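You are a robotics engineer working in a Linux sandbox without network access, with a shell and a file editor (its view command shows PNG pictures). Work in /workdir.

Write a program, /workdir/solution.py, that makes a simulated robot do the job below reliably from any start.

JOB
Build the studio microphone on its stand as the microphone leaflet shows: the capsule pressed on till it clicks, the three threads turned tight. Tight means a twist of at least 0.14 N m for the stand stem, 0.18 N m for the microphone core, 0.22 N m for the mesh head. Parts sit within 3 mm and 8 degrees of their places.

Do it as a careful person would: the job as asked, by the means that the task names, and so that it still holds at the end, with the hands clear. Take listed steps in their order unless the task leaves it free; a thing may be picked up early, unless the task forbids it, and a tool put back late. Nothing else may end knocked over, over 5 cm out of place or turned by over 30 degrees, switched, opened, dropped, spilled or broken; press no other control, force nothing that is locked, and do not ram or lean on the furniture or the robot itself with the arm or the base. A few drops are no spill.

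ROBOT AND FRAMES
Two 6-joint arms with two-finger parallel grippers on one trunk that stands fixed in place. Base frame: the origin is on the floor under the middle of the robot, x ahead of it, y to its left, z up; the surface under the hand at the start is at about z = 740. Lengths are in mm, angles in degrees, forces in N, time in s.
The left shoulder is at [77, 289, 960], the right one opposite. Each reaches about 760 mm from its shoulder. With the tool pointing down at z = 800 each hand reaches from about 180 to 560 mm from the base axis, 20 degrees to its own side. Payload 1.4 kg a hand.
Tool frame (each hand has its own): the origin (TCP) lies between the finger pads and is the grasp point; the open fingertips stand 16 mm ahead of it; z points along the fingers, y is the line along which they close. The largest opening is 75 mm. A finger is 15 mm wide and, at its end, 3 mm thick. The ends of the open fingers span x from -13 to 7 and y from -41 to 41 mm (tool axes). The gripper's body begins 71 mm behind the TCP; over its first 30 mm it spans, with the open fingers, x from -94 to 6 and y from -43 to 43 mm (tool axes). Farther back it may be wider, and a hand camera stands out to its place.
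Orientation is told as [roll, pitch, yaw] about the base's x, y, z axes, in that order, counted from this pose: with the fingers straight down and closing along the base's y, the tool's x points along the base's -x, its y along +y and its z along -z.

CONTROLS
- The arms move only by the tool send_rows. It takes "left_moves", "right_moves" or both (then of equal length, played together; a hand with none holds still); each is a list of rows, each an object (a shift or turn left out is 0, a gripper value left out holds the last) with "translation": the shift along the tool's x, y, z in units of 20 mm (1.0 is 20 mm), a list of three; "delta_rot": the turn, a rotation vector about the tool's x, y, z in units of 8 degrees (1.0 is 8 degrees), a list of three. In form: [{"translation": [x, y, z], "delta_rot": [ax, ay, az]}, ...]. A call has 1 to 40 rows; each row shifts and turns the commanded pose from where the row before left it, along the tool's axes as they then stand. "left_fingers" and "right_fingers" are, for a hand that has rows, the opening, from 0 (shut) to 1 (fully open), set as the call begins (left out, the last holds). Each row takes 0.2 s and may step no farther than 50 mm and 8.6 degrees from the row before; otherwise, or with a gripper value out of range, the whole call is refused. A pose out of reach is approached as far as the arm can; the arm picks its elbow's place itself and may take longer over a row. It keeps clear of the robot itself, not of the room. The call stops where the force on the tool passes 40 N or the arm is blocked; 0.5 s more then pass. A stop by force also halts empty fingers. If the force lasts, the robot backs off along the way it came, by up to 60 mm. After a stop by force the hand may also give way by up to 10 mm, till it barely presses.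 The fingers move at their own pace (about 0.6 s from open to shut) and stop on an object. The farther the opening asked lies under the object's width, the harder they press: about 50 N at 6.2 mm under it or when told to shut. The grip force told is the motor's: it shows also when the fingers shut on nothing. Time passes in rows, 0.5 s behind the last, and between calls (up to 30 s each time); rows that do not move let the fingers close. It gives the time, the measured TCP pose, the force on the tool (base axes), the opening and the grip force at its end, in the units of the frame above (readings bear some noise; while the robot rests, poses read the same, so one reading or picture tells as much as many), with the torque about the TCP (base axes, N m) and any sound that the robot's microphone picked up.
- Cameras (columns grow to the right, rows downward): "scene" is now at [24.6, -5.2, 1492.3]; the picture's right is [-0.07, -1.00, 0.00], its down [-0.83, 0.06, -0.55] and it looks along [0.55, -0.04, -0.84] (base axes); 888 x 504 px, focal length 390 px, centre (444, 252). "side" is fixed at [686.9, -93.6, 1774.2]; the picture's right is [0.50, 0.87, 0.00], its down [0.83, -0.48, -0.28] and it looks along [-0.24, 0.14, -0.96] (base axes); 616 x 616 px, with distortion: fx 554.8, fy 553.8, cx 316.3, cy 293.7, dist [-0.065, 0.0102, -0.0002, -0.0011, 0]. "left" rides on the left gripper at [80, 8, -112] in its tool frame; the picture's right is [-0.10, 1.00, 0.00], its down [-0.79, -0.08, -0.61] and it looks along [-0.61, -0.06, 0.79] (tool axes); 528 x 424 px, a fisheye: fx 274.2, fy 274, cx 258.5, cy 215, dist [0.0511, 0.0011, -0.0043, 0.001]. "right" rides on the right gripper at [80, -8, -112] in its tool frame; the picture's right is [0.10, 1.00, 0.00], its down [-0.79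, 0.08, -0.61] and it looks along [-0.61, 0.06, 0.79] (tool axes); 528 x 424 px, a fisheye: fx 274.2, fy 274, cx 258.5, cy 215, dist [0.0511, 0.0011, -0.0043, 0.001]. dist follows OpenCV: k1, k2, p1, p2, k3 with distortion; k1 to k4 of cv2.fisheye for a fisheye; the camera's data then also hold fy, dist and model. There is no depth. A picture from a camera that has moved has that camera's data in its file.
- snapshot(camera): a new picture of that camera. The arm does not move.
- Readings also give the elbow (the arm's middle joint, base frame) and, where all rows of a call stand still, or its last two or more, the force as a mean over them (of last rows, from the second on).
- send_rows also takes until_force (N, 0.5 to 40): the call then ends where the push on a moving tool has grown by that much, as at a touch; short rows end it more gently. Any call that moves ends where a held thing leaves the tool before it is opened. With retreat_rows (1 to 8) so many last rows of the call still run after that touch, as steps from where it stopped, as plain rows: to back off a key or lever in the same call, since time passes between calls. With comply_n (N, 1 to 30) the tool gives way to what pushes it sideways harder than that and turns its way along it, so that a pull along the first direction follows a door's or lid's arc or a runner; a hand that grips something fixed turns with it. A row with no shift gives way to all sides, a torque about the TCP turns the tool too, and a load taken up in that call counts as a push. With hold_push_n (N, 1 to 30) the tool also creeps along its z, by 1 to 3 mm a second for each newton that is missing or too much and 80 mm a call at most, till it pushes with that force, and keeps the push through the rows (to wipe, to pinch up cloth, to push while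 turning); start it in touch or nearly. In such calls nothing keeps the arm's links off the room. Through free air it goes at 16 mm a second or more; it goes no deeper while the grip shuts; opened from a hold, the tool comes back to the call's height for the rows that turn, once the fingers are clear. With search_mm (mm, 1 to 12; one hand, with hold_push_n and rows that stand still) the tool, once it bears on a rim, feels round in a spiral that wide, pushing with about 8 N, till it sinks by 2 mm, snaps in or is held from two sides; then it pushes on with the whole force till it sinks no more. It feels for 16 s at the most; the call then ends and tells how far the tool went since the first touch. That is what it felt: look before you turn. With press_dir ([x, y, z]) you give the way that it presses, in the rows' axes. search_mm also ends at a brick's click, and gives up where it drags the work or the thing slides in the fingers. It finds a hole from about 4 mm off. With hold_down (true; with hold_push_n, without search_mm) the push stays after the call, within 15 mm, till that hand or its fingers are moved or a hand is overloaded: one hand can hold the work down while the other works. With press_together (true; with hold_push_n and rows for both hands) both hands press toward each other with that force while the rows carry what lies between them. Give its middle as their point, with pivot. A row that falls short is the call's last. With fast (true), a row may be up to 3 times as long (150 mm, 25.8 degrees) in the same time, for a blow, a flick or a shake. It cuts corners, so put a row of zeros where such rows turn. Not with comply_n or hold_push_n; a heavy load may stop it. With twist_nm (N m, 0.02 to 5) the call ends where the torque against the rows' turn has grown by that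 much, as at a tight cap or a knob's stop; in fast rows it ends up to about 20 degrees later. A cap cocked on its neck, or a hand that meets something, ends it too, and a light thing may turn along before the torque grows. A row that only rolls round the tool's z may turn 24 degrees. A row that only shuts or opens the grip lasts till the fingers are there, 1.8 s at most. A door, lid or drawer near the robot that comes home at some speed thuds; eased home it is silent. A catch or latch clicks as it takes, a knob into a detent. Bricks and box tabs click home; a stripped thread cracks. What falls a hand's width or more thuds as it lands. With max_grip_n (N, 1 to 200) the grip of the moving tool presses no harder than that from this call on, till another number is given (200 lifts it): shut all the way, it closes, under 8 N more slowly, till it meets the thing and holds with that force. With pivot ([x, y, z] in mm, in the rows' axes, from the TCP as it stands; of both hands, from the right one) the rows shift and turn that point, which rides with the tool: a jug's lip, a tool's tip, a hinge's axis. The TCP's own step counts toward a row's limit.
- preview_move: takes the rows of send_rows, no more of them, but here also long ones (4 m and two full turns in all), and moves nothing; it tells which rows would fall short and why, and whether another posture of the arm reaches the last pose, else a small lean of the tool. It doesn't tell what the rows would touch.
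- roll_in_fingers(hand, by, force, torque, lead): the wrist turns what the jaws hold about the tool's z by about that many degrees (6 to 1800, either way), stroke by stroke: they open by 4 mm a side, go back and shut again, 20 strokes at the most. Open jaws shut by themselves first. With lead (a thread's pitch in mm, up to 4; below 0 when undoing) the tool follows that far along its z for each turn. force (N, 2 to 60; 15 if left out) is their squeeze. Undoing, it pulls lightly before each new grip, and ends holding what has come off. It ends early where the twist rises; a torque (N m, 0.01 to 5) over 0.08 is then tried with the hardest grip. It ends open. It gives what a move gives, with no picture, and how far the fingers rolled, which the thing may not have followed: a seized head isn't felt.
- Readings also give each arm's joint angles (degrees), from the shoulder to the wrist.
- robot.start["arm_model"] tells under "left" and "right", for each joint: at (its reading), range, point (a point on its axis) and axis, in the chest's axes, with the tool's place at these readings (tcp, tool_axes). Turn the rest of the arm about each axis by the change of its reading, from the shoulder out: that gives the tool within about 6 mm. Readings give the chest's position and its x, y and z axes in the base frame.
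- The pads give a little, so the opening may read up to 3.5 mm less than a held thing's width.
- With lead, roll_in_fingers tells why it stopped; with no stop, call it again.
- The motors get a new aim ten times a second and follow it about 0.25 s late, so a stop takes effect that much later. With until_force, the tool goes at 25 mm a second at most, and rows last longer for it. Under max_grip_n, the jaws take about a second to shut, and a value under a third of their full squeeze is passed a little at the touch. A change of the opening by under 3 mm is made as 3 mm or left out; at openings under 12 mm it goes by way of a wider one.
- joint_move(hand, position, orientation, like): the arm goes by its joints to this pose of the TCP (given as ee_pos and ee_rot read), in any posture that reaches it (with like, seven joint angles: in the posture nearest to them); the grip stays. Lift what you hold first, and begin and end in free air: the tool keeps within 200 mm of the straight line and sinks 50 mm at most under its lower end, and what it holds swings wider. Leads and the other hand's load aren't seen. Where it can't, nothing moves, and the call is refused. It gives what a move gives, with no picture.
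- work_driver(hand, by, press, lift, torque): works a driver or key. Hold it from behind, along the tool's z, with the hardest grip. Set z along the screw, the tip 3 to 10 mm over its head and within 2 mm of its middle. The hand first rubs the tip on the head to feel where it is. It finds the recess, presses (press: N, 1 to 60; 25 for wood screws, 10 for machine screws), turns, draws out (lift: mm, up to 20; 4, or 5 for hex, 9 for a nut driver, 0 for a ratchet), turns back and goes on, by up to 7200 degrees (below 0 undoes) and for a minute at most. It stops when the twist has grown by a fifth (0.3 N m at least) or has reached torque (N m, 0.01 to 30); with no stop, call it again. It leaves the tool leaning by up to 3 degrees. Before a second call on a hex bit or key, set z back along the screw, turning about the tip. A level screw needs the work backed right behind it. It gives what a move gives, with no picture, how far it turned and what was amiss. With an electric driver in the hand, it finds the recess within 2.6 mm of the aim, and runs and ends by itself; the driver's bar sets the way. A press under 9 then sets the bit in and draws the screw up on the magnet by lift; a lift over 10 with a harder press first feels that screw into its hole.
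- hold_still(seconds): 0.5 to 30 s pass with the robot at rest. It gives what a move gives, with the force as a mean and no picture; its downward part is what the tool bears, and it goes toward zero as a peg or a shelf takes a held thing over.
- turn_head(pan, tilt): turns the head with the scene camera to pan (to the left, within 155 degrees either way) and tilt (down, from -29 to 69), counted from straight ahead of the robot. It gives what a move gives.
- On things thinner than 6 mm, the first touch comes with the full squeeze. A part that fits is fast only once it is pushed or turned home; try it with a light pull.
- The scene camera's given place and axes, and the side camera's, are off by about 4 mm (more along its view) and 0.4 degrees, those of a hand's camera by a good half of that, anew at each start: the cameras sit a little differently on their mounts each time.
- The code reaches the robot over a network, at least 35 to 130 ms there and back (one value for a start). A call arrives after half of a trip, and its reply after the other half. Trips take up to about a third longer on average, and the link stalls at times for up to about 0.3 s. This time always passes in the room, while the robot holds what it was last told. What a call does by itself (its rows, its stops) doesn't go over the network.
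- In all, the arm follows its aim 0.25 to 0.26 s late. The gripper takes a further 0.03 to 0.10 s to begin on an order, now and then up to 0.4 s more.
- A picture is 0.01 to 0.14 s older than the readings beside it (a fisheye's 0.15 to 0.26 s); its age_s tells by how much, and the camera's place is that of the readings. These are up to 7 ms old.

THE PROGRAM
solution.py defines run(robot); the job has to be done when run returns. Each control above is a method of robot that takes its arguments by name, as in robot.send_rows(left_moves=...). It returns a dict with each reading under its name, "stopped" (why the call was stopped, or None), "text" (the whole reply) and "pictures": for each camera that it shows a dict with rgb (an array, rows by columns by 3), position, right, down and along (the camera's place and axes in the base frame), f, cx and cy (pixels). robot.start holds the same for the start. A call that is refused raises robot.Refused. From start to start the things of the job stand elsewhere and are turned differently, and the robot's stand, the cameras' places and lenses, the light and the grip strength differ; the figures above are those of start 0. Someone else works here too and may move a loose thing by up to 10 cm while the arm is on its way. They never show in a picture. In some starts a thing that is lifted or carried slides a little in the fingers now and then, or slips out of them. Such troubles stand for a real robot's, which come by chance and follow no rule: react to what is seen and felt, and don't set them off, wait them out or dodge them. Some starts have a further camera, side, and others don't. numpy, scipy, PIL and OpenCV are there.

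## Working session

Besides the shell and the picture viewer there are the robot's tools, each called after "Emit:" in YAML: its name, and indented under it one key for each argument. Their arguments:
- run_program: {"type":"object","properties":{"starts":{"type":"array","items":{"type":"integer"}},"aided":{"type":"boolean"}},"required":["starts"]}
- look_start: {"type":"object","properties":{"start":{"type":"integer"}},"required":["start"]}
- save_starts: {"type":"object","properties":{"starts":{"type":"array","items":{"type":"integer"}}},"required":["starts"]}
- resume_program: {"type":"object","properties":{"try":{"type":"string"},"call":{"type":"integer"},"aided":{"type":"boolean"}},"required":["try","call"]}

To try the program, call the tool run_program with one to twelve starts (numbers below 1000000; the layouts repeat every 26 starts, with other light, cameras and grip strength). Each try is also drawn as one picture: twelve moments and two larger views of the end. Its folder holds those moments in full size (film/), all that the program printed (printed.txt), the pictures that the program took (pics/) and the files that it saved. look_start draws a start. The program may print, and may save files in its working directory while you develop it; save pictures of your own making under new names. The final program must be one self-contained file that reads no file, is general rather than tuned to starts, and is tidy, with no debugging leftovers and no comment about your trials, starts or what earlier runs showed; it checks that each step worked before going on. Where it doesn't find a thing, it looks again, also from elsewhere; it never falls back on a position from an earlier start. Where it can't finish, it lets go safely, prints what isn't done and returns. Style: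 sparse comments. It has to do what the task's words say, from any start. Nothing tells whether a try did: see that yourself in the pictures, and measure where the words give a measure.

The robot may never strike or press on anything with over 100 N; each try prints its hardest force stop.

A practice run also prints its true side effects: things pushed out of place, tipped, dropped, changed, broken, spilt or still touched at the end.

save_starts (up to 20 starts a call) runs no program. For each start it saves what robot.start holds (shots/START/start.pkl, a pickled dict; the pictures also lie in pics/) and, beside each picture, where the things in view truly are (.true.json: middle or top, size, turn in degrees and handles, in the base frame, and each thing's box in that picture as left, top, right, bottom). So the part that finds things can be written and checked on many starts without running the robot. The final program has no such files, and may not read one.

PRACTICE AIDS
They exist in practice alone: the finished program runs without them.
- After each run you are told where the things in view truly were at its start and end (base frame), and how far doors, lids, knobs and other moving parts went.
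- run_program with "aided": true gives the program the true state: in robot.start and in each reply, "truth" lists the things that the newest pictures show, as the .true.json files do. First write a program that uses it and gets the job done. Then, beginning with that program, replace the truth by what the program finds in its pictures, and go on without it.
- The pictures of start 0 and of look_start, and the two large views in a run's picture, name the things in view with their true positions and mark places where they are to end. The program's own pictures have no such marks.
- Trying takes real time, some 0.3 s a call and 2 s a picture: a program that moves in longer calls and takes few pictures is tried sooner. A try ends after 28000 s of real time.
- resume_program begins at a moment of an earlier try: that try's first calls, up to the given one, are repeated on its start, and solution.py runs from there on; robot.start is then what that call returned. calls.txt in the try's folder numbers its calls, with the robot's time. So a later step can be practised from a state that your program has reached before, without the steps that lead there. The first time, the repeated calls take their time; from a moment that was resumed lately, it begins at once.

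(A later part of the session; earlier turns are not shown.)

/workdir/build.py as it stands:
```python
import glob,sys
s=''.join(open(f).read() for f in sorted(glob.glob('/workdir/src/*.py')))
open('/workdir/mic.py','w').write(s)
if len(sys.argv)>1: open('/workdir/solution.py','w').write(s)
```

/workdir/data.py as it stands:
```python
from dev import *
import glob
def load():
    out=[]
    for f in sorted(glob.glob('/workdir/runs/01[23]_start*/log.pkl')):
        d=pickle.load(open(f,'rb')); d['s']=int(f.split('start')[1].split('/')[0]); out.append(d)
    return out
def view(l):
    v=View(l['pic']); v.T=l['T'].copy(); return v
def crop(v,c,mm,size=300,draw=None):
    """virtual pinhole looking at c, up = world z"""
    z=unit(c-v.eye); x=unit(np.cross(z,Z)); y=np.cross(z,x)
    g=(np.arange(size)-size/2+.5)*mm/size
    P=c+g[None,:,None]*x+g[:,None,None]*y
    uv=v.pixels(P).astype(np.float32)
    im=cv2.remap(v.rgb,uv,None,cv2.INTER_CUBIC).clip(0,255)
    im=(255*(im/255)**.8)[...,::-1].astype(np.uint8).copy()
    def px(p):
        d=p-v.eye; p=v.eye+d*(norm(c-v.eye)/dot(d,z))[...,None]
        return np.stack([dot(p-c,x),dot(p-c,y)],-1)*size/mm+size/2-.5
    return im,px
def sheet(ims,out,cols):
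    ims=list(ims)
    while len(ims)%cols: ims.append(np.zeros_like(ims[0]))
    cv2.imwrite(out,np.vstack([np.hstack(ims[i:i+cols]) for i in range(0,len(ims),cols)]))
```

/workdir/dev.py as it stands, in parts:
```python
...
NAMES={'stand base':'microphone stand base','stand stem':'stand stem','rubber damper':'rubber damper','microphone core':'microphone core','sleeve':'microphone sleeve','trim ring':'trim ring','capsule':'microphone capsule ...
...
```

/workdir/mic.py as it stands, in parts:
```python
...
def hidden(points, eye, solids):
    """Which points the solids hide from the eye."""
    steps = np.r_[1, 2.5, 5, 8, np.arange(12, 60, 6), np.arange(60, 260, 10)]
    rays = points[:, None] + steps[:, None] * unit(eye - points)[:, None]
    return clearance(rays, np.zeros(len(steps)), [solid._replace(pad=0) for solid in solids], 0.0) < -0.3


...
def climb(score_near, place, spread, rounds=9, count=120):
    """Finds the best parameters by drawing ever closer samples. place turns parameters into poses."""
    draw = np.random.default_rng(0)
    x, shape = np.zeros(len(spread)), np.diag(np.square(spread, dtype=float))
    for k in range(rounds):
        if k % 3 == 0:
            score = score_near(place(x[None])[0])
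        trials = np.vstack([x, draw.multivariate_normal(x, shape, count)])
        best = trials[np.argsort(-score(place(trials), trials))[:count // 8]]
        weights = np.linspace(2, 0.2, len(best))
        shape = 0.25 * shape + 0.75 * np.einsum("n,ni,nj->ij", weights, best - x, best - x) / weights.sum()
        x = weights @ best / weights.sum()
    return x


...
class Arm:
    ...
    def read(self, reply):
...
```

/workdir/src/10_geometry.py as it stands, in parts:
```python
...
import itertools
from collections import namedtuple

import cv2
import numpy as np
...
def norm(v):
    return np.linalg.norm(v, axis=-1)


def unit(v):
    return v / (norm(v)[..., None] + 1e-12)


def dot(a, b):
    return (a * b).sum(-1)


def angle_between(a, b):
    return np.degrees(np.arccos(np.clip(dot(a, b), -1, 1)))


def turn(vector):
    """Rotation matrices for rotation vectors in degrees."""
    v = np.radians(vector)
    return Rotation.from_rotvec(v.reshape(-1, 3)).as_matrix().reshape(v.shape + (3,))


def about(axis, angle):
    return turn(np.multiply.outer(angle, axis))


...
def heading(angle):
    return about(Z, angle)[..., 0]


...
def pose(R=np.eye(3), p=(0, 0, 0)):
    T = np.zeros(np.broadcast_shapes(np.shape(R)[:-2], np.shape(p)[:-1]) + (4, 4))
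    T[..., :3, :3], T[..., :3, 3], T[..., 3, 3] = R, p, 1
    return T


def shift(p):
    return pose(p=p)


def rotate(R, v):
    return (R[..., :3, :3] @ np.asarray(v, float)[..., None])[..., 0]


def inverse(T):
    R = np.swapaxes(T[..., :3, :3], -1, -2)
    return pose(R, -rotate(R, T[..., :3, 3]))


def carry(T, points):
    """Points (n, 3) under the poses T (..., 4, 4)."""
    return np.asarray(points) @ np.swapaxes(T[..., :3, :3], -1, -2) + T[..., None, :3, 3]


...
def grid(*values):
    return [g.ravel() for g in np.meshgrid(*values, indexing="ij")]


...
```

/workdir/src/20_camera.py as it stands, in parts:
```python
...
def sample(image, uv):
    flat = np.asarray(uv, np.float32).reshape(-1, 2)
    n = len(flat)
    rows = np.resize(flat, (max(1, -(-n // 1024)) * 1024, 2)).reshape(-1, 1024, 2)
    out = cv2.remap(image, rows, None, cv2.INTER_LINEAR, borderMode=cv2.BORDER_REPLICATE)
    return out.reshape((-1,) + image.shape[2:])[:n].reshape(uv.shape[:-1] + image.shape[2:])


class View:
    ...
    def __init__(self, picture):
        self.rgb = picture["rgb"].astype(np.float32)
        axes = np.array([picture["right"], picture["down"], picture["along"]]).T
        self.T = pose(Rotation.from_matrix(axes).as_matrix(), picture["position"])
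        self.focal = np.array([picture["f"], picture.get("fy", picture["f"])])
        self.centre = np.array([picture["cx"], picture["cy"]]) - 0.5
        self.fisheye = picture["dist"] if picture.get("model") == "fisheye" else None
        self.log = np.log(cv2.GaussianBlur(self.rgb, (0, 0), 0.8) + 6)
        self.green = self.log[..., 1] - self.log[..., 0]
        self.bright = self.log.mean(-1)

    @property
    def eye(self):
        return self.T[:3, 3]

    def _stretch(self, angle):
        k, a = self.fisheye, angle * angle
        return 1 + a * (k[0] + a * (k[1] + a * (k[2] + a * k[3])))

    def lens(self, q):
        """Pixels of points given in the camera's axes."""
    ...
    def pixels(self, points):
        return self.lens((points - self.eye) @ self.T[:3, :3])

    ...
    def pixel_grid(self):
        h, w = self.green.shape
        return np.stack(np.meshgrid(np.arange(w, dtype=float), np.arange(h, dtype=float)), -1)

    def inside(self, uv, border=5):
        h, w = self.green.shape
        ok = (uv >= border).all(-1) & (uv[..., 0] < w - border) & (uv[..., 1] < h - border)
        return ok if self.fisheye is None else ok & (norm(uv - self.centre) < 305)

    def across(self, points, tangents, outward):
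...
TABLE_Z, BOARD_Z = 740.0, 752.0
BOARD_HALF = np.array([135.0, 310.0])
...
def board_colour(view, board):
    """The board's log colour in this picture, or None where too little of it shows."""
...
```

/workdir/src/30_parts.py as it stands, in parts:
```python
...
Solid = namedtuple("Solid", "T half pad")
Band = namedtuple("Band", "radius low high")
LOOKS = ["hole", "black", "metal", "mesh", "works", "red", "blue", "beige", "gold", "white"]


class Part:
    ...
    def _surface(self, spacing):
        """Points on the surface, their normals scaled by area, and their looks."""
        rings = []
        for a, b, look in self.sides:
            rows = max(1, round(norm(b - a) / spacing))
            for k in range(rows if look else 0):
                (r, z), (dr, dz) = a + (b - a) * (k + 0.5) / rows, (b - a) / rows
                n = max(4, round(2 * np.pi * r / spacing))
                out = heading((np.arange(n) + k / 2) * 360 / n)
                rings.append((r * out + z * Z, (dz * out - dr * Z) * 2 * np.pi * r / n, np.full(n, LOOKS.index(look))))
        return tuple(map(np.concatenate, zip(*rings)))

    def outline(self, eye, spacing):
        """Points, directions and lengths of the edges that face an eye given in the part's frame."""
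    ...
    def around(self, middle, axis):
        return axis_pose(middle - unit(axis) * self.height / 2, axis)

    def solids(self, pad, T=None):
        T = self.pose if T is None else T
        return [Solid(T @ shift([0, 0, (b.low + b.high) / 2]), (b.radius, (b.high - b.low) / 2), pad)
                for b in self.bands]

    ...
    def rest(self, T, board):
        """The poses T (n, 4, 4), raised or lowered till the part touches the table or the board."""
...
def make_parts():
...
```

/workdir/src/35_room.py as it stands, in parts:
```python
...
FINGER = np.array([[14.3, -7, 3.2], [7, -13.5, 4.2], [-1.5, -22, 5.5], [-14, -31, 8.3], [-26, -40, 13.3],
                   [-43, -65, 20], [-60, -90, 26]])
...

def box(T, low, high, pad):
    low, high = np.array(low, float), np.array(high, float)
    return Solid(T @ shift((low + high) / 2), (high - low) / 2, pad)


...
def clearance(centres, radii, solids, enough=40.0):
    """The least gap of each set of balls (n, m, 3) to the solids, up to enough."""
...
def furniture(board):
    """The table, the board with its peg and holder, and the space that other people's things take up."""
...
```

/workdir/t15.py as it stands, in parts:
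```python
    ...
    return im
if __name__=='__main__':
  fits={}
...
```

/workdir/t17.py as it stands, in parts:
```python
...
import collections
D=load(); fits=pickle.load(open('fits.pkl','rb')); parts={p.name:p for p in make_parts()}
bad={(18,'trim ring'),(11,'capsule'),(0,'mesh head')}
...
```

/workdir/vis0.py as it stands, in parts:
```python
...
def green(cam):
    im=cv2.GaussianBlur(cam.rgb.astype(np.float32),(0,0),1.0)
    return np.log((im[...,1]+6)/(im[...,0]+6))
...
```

View /workdir/pics/a.png

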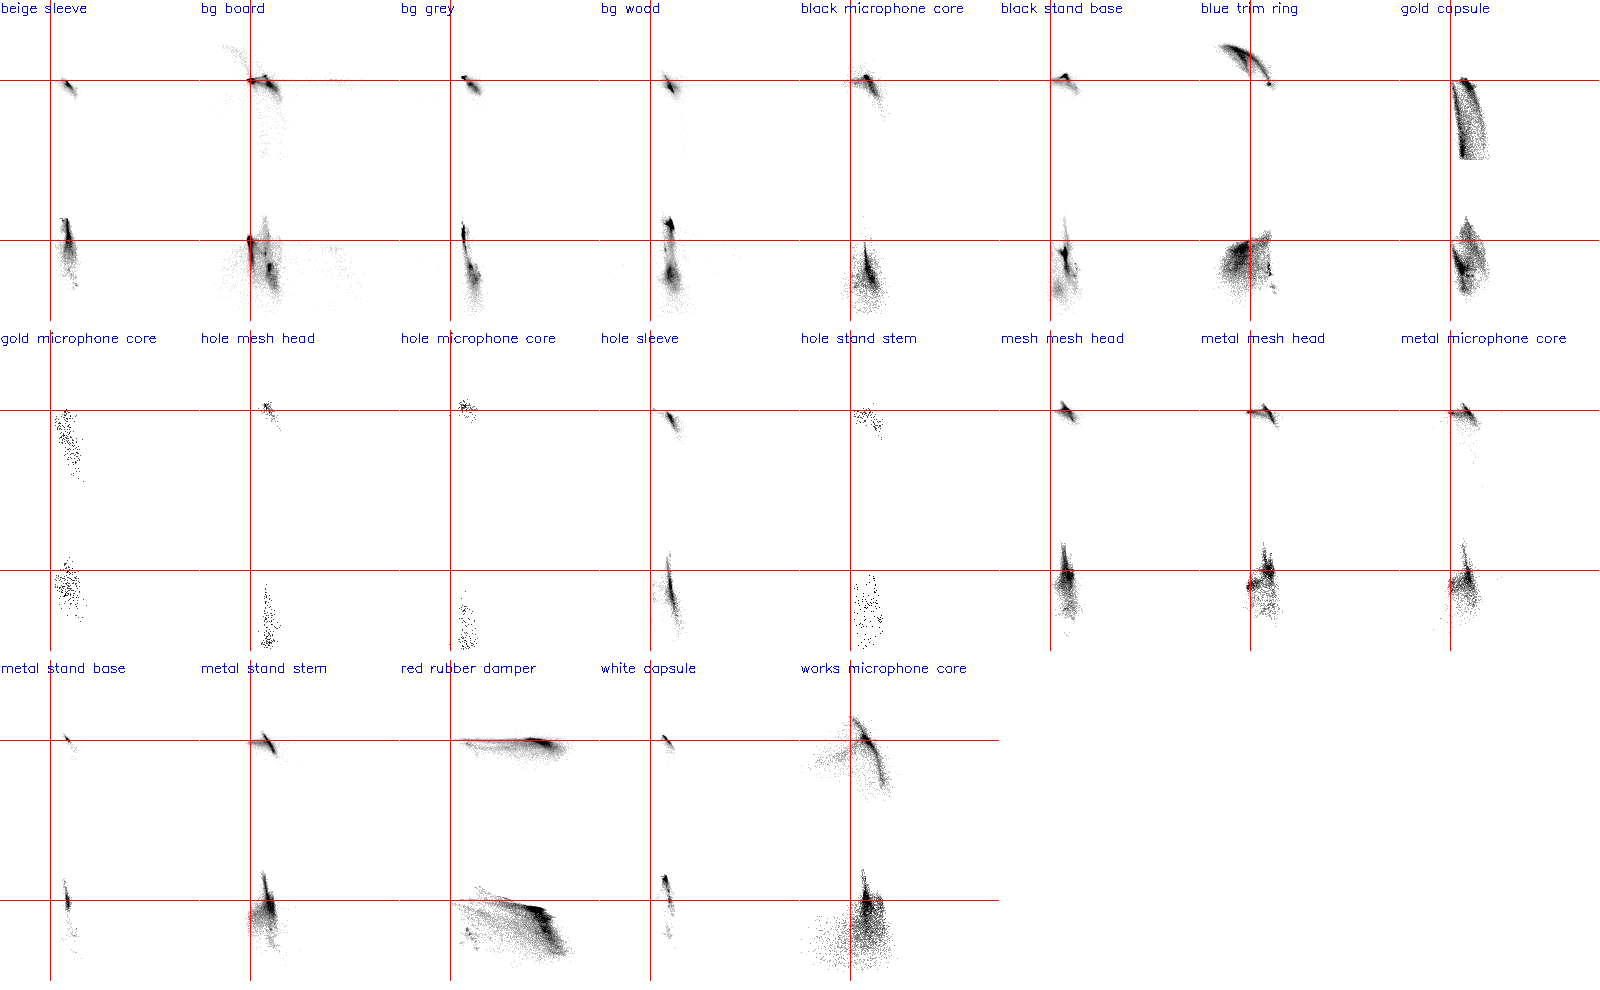

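```bash
cd /workdir; python3 - <<'E'
s=open('src/20_camera.py').read()
s=s.replace('''        self.bright = self.log.mean(-1)
''','''        self.bright = self.log.mean(-1)
        self.covered = np.zeros(self.green.shape, np.uint8)

    @cached_property
    def slopes(self):
        """Colour slopes along the columns and the rows, relative to the light around; shading counts less."""
        smooth = cv2.GaussianBlur(self.rgb, (0, 0), 0.8)
        light = cv2.GaussianBlur(self.rgb, (0, 0), 3.0) + 14
        slopes = [np.gradient(smooth, axis=k) / light for k in (1, 0)]
        return [2.5 * s - 1.8 * s.mean(-1, keepdims=True) for s in slopes]
''')
s=s.replace('''        return ok if self.fisheye is None else ok & (norm(uv - self.centre) < 305)
''','''        ok &= sample(self.covered, uv) == 0
        return ok if self.fisheye is None else ok & (norm(uv - self.centre) < 305)

    def shade(self, mask, points, grow):
        """Marks in mask what a convex thing with these points covers."""
        points = points[dot(unit(points - self.eye), self.T[:3, 2]) > 0.2]
        if len(points) > 2:
            hull = cv2.convexHull(np.round(self.pixels(points)).astype(np.int32))
            cv2.fillConvexPoly(mask, hull, 255)
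            cv2.polylines(mask, [hull], True, 255, 2 * grow + 1)
''')
open('src/20_camera.py','w').write(s)
s=open('src/10_geometry.py').read()
s=s.replace('from collections import namedtuple\n','from collections import namedtuple\nfrom functools import cached_property\n')
open('src/10_geometry.py','w').write(s)
s=open('src/30_parts.py').read()
s=s.replace('''LOOKS = ["hole", "black", "metal", "mesh", "works", "red", "blue", "beige", "gold", "white"]
''','''
# Means and spreads of red over green, blue over green, brightness (logs, against the board) and graininess.
LOOKS = {
    "hole": [(0.32, -0.12, -1.0, 0.05), (0.08, 0.13, 0.65, 0.07)],
    "black": [(0.27, 0.02, -0.95, 0.04), (0.09, 0.12, 0.45, 0.06)],
    "metal": [(0.28, -0.06, -0.2, 0.08), (0.10, 0.09, 0.42, 0.07)],
    "mesh": [(0.28, -0.03, -0.25, 0.17), (0.07, 0.08, 0.45, 0.08)],
    "works": [(0.28, -0.10, -0.6, 0.12), (0.17, 0.25, 0.6, 0.09)],
    "red": [(1.4, -0.06, -0.65, 0.04), (0.35, 0.10, 0.42, 0.08)],
    "blue": [(-0.1, 0.48, -0.6, 0.06), (0.18, 0.15, 0.42, 0.08)],
    "beige": [(0.3, -0.10, 0.05, 0.03), (0.05, 0.06, 0.42, 0.035)],
    "gold": [(0.26, -0.9, -0.8, 0.08), (0.15, 0.38, 0.55, 0.09)],
    "white": [(0.27, 0.0, 0.55, 0.06), (0.05, 0.06, 0.3, 0.08)]}
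''').replace('LOOKS.index(look)','list(LOOKS).index(look)')
open('src/30_parts.py','w').write(s)
s=open('src/35_room.py').read()
s=s.replace('''def box(T''','''def hand_pieces(opening):
    """Corner points of the two fingers and the body, in the tool's frame."""
    finger = np.array([(x, opening / 2 + y, z) for z, back, thickness in FINGER
                       for x in (back, PAD_FRONT) for y in (0, thickness)])
    body = np.c_[tuple(grid(np.linspace(-94, 8, 4), np.linspace(-50, 50, 5), np.array([-56.0, -100, -160])))]
    return finger, finger * [1, -1, 1], body


def corners(solid):
    if len(solid.half) == 3:
        return carry(solid.T, np.c_[tuple(grid(*[np.linspace(-h, h, 3) for h in solid.half]))])
    rim = solid.half[0] * heading(np.arange(0, 360, 20.0))
    return carry(solid.T, np.vstack([rim - solid.half[1] * Z, rim + solid.half[1] * Z]))


def box(T''',1)
open('src/35_room.py','w').write(s)
E
cat > src/37_sight.py <<'E'


# ---------------------------------------------------------------- finding parts

# Where parts may lie, in the board's frame.
AREA_LOW, AREA_HIGH = np.array([-190.0, -345]), np.array([330.0, 630])
Find = namedtuple("Find", "part pose score colour edges seen")


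def hidden(points, eye, solids):
    """Which points the solids hide from the eye."""
    steps = np.r_[1, 2.5, 5, 8, np.arange(12, 60, 6), np.arange(60, 300, 8)]
    rays = points[:, None] + np.minimum(steps, norm(eye - points)[:, None])[..., None] * unit(eye - points)[:, None]
    return clearance(rays, np.zeros(len(steps)), [solid._replace(pad=0) for solid in solids], 0.0) < -0.3


def line_median(top, valid, axis):
    """Medians of the valid cells in long runs along one axis of a top view."""
    values = np.moveaxis(np.where(valid[..., None], top, np.inf), axis, -1)
    values = np.pad(values, [(0, 0), (0, 0), (48, 48)], constant_values=np.inf)
    runs = np.sort(np.lib.stride_tricks.sliding_window_view(values, 97, -1)[..., ::4], -1)
    middle = np.take_along_axis(runs, np.isfinite(runs).sum(-1, keepdims=True) // 2 % 25, -1)[..., 0]
    return np.moveaxis(np.nan_to_num(middle, posinf=9), -1, axis)


def log_density(offsets, spread):
    return -(2.5 * np.log1p((offsets / spread) ** 2 / 4) + np.log(spread)).sum(-1)


def weigh_looks(view, board, fixtures):
    """For each pixel and look, how much likelier that look is than the bare table or board."""
    white = board_colour(view, board)
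    if white is None:
        return None
    log = view.log - white.astype(np.float32)
    raw = np.log(view.rgb.mean(-1) + 14)
    grain = cv2.medianBlur(cv2.GaussianBlur(np.abs(raw - cv2.medianBlur(raw, 5)), (0, 0), 1.2), 3)
    colour = np.dstack([log[..., 0] - log[..., 1], log[..., 2] - log[..., 1], log.mean(-1)])
    uv = view.pixel_grid()
    known = np.zeros_like(view.covered)
    for solid in fixtures:
        view.shade(known, corners(solid), 1)
    place = carry(inverse(board), view.ground(uv, TABLE_Z + 6))[..., :2]
    free = view.inside(uv, 1) & (known == 0) & ((place > AREA_LOW - 30) & (place < AREA_HIGH + 30)).all(-1)
    x, y = np.meshgrid(*[np.arange(a - 30, b + 30, 3) for a, b in zip(AREA_LOW, AREA_HIGH)], indexing="ij")
    cells = view.pixels(carry(board, np.stack([x, y, 0 * x + TABLE_Z + 6 - BOARD_Z], -1)))
    top, valid = sample(colour, cells), view.inside(cells, 1) & (sample(known, cells) == 0)
    at = (place[free] - AREA_LOW + 30)[:, ::-1] / 3
    colour, grain = colour[free], np.maximum(0, grain[free] - np.median(grain[free]))[:, None]
    ground = -np.inf
    for axis in (0, 1):
        offsets = np.c_[colour - sample(np.ascontiguousarray(line_median(top, valid, axis)), at), grain]
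        dark = np.clip(-offsets[:, 2:3], 0, 1.2)
        lit = log_density(offsets, np.array([0.03, 0.04, 0.09, 0.02]))
        shadow = log_density(offsets + dark * [0, 0, 1, 0], [0.03, 0.04, 0.09, 0.025] + dark * [0.04, 0.07, 0, 0.02])
        ground = np.maximum(ground, np.maximum(lit, shadow - 2.2 - dark[:, 0]))
    odds = np.zeros(free.shape + (len(LOOKS),), np.float32)
    for k, (mean, spread) in enumerate(LOOKS.values()):
        offsets = np.c_[colour, grain] - mean
        own = log_density(offsets, np.array(spread))
        odds[free, k] = np.clip(np.minimum(own - ground, own - 2), -3, 4)
    return odds


def colour_score(view, odds, part, poses, keep=slice(None)):
    """The evidence of the colours for each pose, and the area that faces the camera, both in mm2."""
    points, normals, looks = (values[keep] for values in part.skin)
    sight = unit(carry(inverse(poses), view.eye[None]) - points)
    area = np.maximum(dot(sight, normals), 0)
    uv = np.round(view.pixels(carry(poses, points))).astype(int)
    rows, columns = np.clip(uv[..., 1], 0, odds.shape[0] - 1), np.clip(uv[..., 0], 0, odds.shape[1] - 1)
    return (odds[rows, columns, looks] * area).sum(-1), area.sum(-1)


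def edge_score(view, part, T, solids):
    """A function that tells how well the picture's edges follow the outline at poses near T, and its length."""
    eye = carry(inverse(T), view.eye[None])[0]
    scale = view.focal[0] / norm(eye)
    points, tangents, lengths = part.outline(eye, max(1.5, 2.5 / scale, part.radius / 10))
    world = carry(T, points)
    uv = view.pixels(world)
    along = (view.pixels(world + 0.1 * rotate(T, tangents)) - uv) / 0.1
    seen = view.inside(uv, 3) & ~hidden(world, view.eye, solids + part.solids(0, T))
    points, weights, along = points[seen], (lengths * norm(along) / scale)[seen], unit(along[seen])

    def score(poses):
        if not len(points):
            return np.zeros(len(poses))
        uv = view.pixels(carry(poses, points))
        gx, gy = (sample(slope, uv) for slope in view.slopes)
        across = norm(gx * along[:, 1:] - gy * along[:, :1])
        stray = norm(gx * along[:, :1] + gy * along[:, 1:])
        return np.sqrt(np.maximum(across - stray, 0) + 0.004) @ weights

    return score, weights.sum() + 1e-6


def climb(score_near, place, spread, rounds=9, count=120):
    """Finds the best pose by drawing ever closer samples. place turns parameters into poses."""
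    draw = np.random.default_rng(0)
    x, shape = np.zeros(len(spread)), np.diag(np.square(spread, dtype=float))
    for k in range(rounds):
        if k % 3 == 0:
            score = score_near(place(x[None])[0])
        trials = np.vstack([x, draw.multivariate_normal(x, shape, count)])
        best = trials[np.argsort(-score(place(trials), trials))[:count // 8]]
        weights = np.linspace(2, 0.2, len(best))
        shape = 0.25 * shape + 0.75 * np.einsum("n,ni,nj->ij", weights, best - x, best - x) / weights.sum()
        x = weights @ best / weights.sum()
    return place(x[None])[0]


def likeness(views, part, T, solids):
    """A function that scores poses near T in all views, and the outline length and area that show."""
    terms = []
    for view in views:
        points = carry(T, part.skin[0])
        keep = view.inside(view.pixels(points), 1) & ~hidden(points, view.eye, solids)
        area = colour_score(view, view.odds, part, T[None], keep)[1][0]
        terms.append((view, keep, area) + edge_score(view, part, T, solids))

    def parts_of(poses):
        return (sum(colour_score(view, view.odds, part, poses, keep)[0] for view, keep, _, _, _ in terms),
                sum(edges(poses) - PLAIN_EDGE * length for _, _, _, edges, length in terms))

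    return parts_of, sum(term[2] for term in terms) + 1e-6, sum(term[4] for term in terms)


PLAIN_EDGE, EDGE_WEIGHT = 0.17, 60


def fit_resting(views, part, T, board, solids, reach, rounds=9, count=96):
    """The part's resting pose near T that suits the views best."""
    def score_near(T):
        parts_of = likeness(views, part, T, solids)[0]
        return lambda poses, _: np.array([1, EDGE_WEIGHT]) @ parts_of(poses)

    middle, axis = part.middle(T), T[:3, 2]
    inside = (BOARD_HALF - np.abs(carry(inverse(board), middle[None])[0, :2])).min()
    leaning = abs(inside) < np.hypot(part.radius, part.height / 2)
    upright = abs(axis[2]) > 0.7
    if upright and not leaning:
        axis, turns = Z * np.sign(axis[2]), [0, 0]
    elif upright:
        turns = [2.5 * reach, 2.5 * reach]
    else:
        turns = [3 * reach, 2.5 * reach if leaning else 1.5]
    pivots = np.array([X, Y] if upright else [Z, unit(np.cross(Z, axis))])

    def place(x):
        return part.rest(part.around(middle + x[:, :2] @ [X, Y], rotate(turn(x[:, 2:] @ pivots), axis)), board)

    T = climb(score_near, place, [reach, reach] + turns, rounds, count)
    parts_of, area, length = likeness(views, part, T, solids)
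    colour, edges = np.ravel(parts_of(T[None]))
    whole = sum(colour_score(view, view.odds, part, T[None])[1][0] for view in views)
    return Find(part, T, colour + EDGE_WEIGHT * edges, colour / area, edges / length, area / whole)


def propose(view, part, board, solids, count):
    """Rough poses at which the colours suit the part."""
    x, y = grid(*[np.arange(a, b, 5.0) for a, b in zip(AREA_LOW, AREA_HIGH)])
    inside = (BOARD_HALF - np.abs(np.c_[x, y])).min(1)
    z = np.where(inside > 0, 0, TABLE_Z - BOARD_Z) + min(part.radius, part.height / 2)
    places = carry(board, np.c_[x, y, z])
    out = np.vstack([np.zeros(3), heading(np.arange(0, 360, 45.0)) * 0.8 * part.radius])
    own = view.odds[..., np.unique(part.skin[2])].max(-1)
    merit = sample(cv2.GaussianBlur(own, (0, 0), 1.0), view.pixels(places[:, None] + out)).mean(1)
    merit[(clearance(places[:, None], np.zeros(1), solids) < 2) | ~view.inside(view.pixels(places))] = -9
    ways = heading(np.arange(0, 180 if part.either_way else 360, 20.0))
    axes = np.vstack([Z, -Z, ways] if part.height > part.radius else [Z] + [Z + 0.7 * ways[::2], Z - 0.7 * ways[::2]])
    found = []
    for _ in range(2 * count):
        k = merit.argmax()
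        if merit[k] < 0:
            break
        step = max(part.radius, part.height / 2) / 3
        near = places[k] + step * np.c_[tuple(grid(np.arange(-2, 3), np.arange(-2, 3), [0]))]
        poses = part.rest(part.around(near[:, None], axes[None]).reshape(-1, 4, 4), board)
        scores = colour_score(view, view.odds, part, poses)[0]
        other = np.abs(poses[:, :3, 2] @ poses[scores.argmax(), :3, 2] - 1) > 0.8
        found += [(scores.max(), poses[scores.argmax()])]
        if other.any():
            found += [(0.9 * scores[other].max(), poses[other][scores[other].argmax()])]
        merit[norm(places - places[k]) < 3 * step + 5] = -9
    found.sort(key=lambda item: -item[0])
    return [T for score, T in found[:count] if score > 0]


def overlap(a, b):
    return clearance(carry(a.pose, a.part.hull)[None], np.zeros(1), b.part.solids(0, b.pose))[0] < -3


def search(view, parts, board, solids):
    """Where the parts show in the view; each place goes to the part that explains it best."""
    finds = []
    for part in parts:
        starts = propose(view, part, board, solids[2:], 6)
        if part.pose is not None and view.inside(view.pixels(part.middle()[None]))[0]:
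            starts.append(part.pose)
        rough = [fit_resting([view], part, T, board, solids, 4, 6, 64) for T in starts]
        finds += [fit_resting([view], part, find.pose, board, solids, 1.5, 6, 64)
                  for find in sorted(rough, key=lambda find: -find.score)[:3]]
    chosen = []
    for find in sorted(finds, key=lambda find: -find.score):
        if not any(find.part is other.part or overlap(find, other) or overlap(other, find) for other in chosen):
            chosen.append(find)
    return chosen
E
python3 build.py; cat > t18.py <<'E'
from data import *
import time,sys
D=load(); fits=pickle.load(open('fits.pkl','rb'))
def prep(d,l,parts):
    v=view(l); board=d['board']
    if l['cam']!='scene':
        for pc in hand_pieces(l['opening']): v.shade(v.covered,carry(l['tool'],pc),2)
    fx=parts[0].solids(0,board@shift([10,0,0]))+[box(board,[-54,-14,0],[-32,14,30],0),box(board,[68,-249,0],[76,-231,130],0),Solid(board@pose(about(Y,90),[72,-240,163]),(38,5),0)]+furniture(board)[2:4]
    v.odds=weigh_looks(v,board,fx)
    return v,furniture(board)+fx
if __name__=='__main__':
  ims=[]
  for s,k in eval(sys.argv[1]):
    d=[d for d in D if d['s']==s][0]; l=d['log'][k]; parts=make_parts(); t=time.time()
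    v,sol=prep(d,l,parts); t1=time.time()
    F=search(v,parts[1:],d['board'],sol); print(s,k,'%.1f %.1f'%(t1-t,time.time()-t1))
    im=v.rgb[...,::-1].astype(np.uint8).copy(); o=np.clip(v.odds.max(-1)*32+100,0,255).astype(np.uint8)[...,None].repeat(3,-1)
    for f in F:
        c=np.array(l['truth'][NAMES[f.part.name]]['centre'])+d['off']; e=norm(f.part.middle(f.pose)-c)
        print('  %-16s err %5.1f tilt %3.0f/%3d score %5.0f col %.2f edge %.2f seen %.2f'%(f.part.name,e,angle_between(f.pose[:3,2],Z),l['truth'][NAMES[f.part.name]]['tilt'],f.score,f.colour,f.edges,f.seen))
        for u in v.pixels(carry(f.pose,f.part.outline(carry(inverse(f.pose),v.eye[None])[0],5)[0])): cv2.circle(im,tuple(u.round().astype(int)),0,(255,0,255) if e<8 else (0,255,255),-1)
    if l['cam']=='scene': im,o=im[40:464,180:708],o[40:464,180:708]
    else: im,o=im[::-1,::-1],o[::-1,::-1]
    ims+=[im,o]
  sheet(ims,'pics/a.png',4)
E
python3 t18.py "[(0,0),(0,1),(3,0),(3,3),(14,0),(5,9)]"
```

```text
0 0 0.2 2.3
  microphone core  err   5.5 tilt  91/ 94 score 10876 col 1.92 edge 0.16 seen 1.00
  rubber damper    err   5.1 tilt  24/  0 score  8744 col 3.26 edge 0.53 seen 1.00
  trim ring        err   7.5 tilt  34/ 27 score  8070 col 2.52 edge 0.32 seen 1.00
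  mesh head        err  10.6 tilt  93/  0 score  7126 col 3.03 edge 0.06 seen 1.00
  capsule          err   3.8 tilt   3/  0 score  4992 col 1.57 edge 0.34 seen 1.00
0 1 0.2 2.7
  rubber damper    err   4.0 tilt  14/  0 score  9025 col 3.48 edge 0.51 seen 1.00
  trim ring        err   1.6 tilt  29/ 27 score  6204 col 2.45 edge 0.38 seen 0.83
  stand stem       err   1.6 tilt  88/ 90 score  5632 col 2.54 edge 0.19 seen 1.00
  capsule          err   1.8 tilt   5/  0 score  4104 col 1.47 edge 0.29 seen 1.00
  sleeve           err 541.3 tilt 175/ 90 score  2079 col 1.48 edge 0.18 seen 0.37
  microphone core  err  53.0 tilt  92/ 94 score  1774 col 1.57 edge 0.03 seen 0.31
  mesh head        err 488.8 tilt  97/  0 score  1197 col 1.93 edge 0.06 seen 0.25
3 0 0.2 2.8
  mesh head        err   5.4 tilt  92/ 90 score 14649 col 1.97 edge 0.37 seen 1.00
  microphone core  err   2.8 tilt  95/ 94 score  9774 col 0.98 edge 0.21 seen 1.00
  trim ring        err   1.4 tilt   0/  0 score  9436 col 2.73 edge 0.37 seen 1.00
  rubber damper    err   1.3 tilt   0/  0 score  8566 col 2.17 edge 0.57 seen 1.00
  capsule          err   0.8 tilt   0/  0 score  6716 col 2.42 edge 0.44 seen 1.00
  stand stem       err  28.4 tilt  95/ 90 score  4182 col 2.01 edge 0.11 seen 1.00
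3 3 0.2 3.0
  rubber damper    err   2.0 tilt   0/  0 score  8004 col 3.39 edge 0.53 seen 1.00
  trim ring        err   1.2 tilt   0/  0 score  6189 col 2.74 edge 0.34 seen 0.98
  stand stem       err 444.0 tilt  84/ 90 score  3710 col 1.78 edge 0.10 seen 1.00
  microphone core  err 567.1 tilt  92/ 94 score  3119 col 0.31 edge 0.17 seen 0.58
  sleeve           err 363.3 tilt  91/  0 score  2375 col 2.47 edge -0.03 seen 0.56
14 0 0.2 3.0
  mesh head        err   2.3 tilt   0/  0 score 13642 col 2.93 edge 0.23 seen 1.00
  sleeve           err   0.9 tilt   0/  0 score 11500 col 1.21 edge 0.40 seen 1.00
  trim ring        err   3.2 tilt   0/  0 score 10096 col 2.24 edge 0.40 seen 1.00
  microphone core  err   2.6 tilt  91/ 94 score  8875 col 1.35 edge 0.17 seen 1.00
  rubber damper    err   1.0 tilt   0/  0 score  7552 col 2.18 edge 0.53 seen 1.00
  capsule          err   2.4 tilt   0/  0 score  7139 col 2.51 edge 0.46 seen 1.00
5 9 0.2 2.5
  sleeve           err 348.0 tilt  88/ 90 score  2178 col 3.24 edge 0.11 seen 0.27
  trim ring        err   2.0 tilt   0/  0 score  2109 col 3.68 edge 0.31 seen 0.32
  stand stem       err 220.0 tilt  82/ 90 score  1645 col 1.16 edge 0.18 seen 0.49
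  microphone core  err  48.3 tilt  88/ 94 score  1213 col 1.44 edge 0.11 seen 0.15
```

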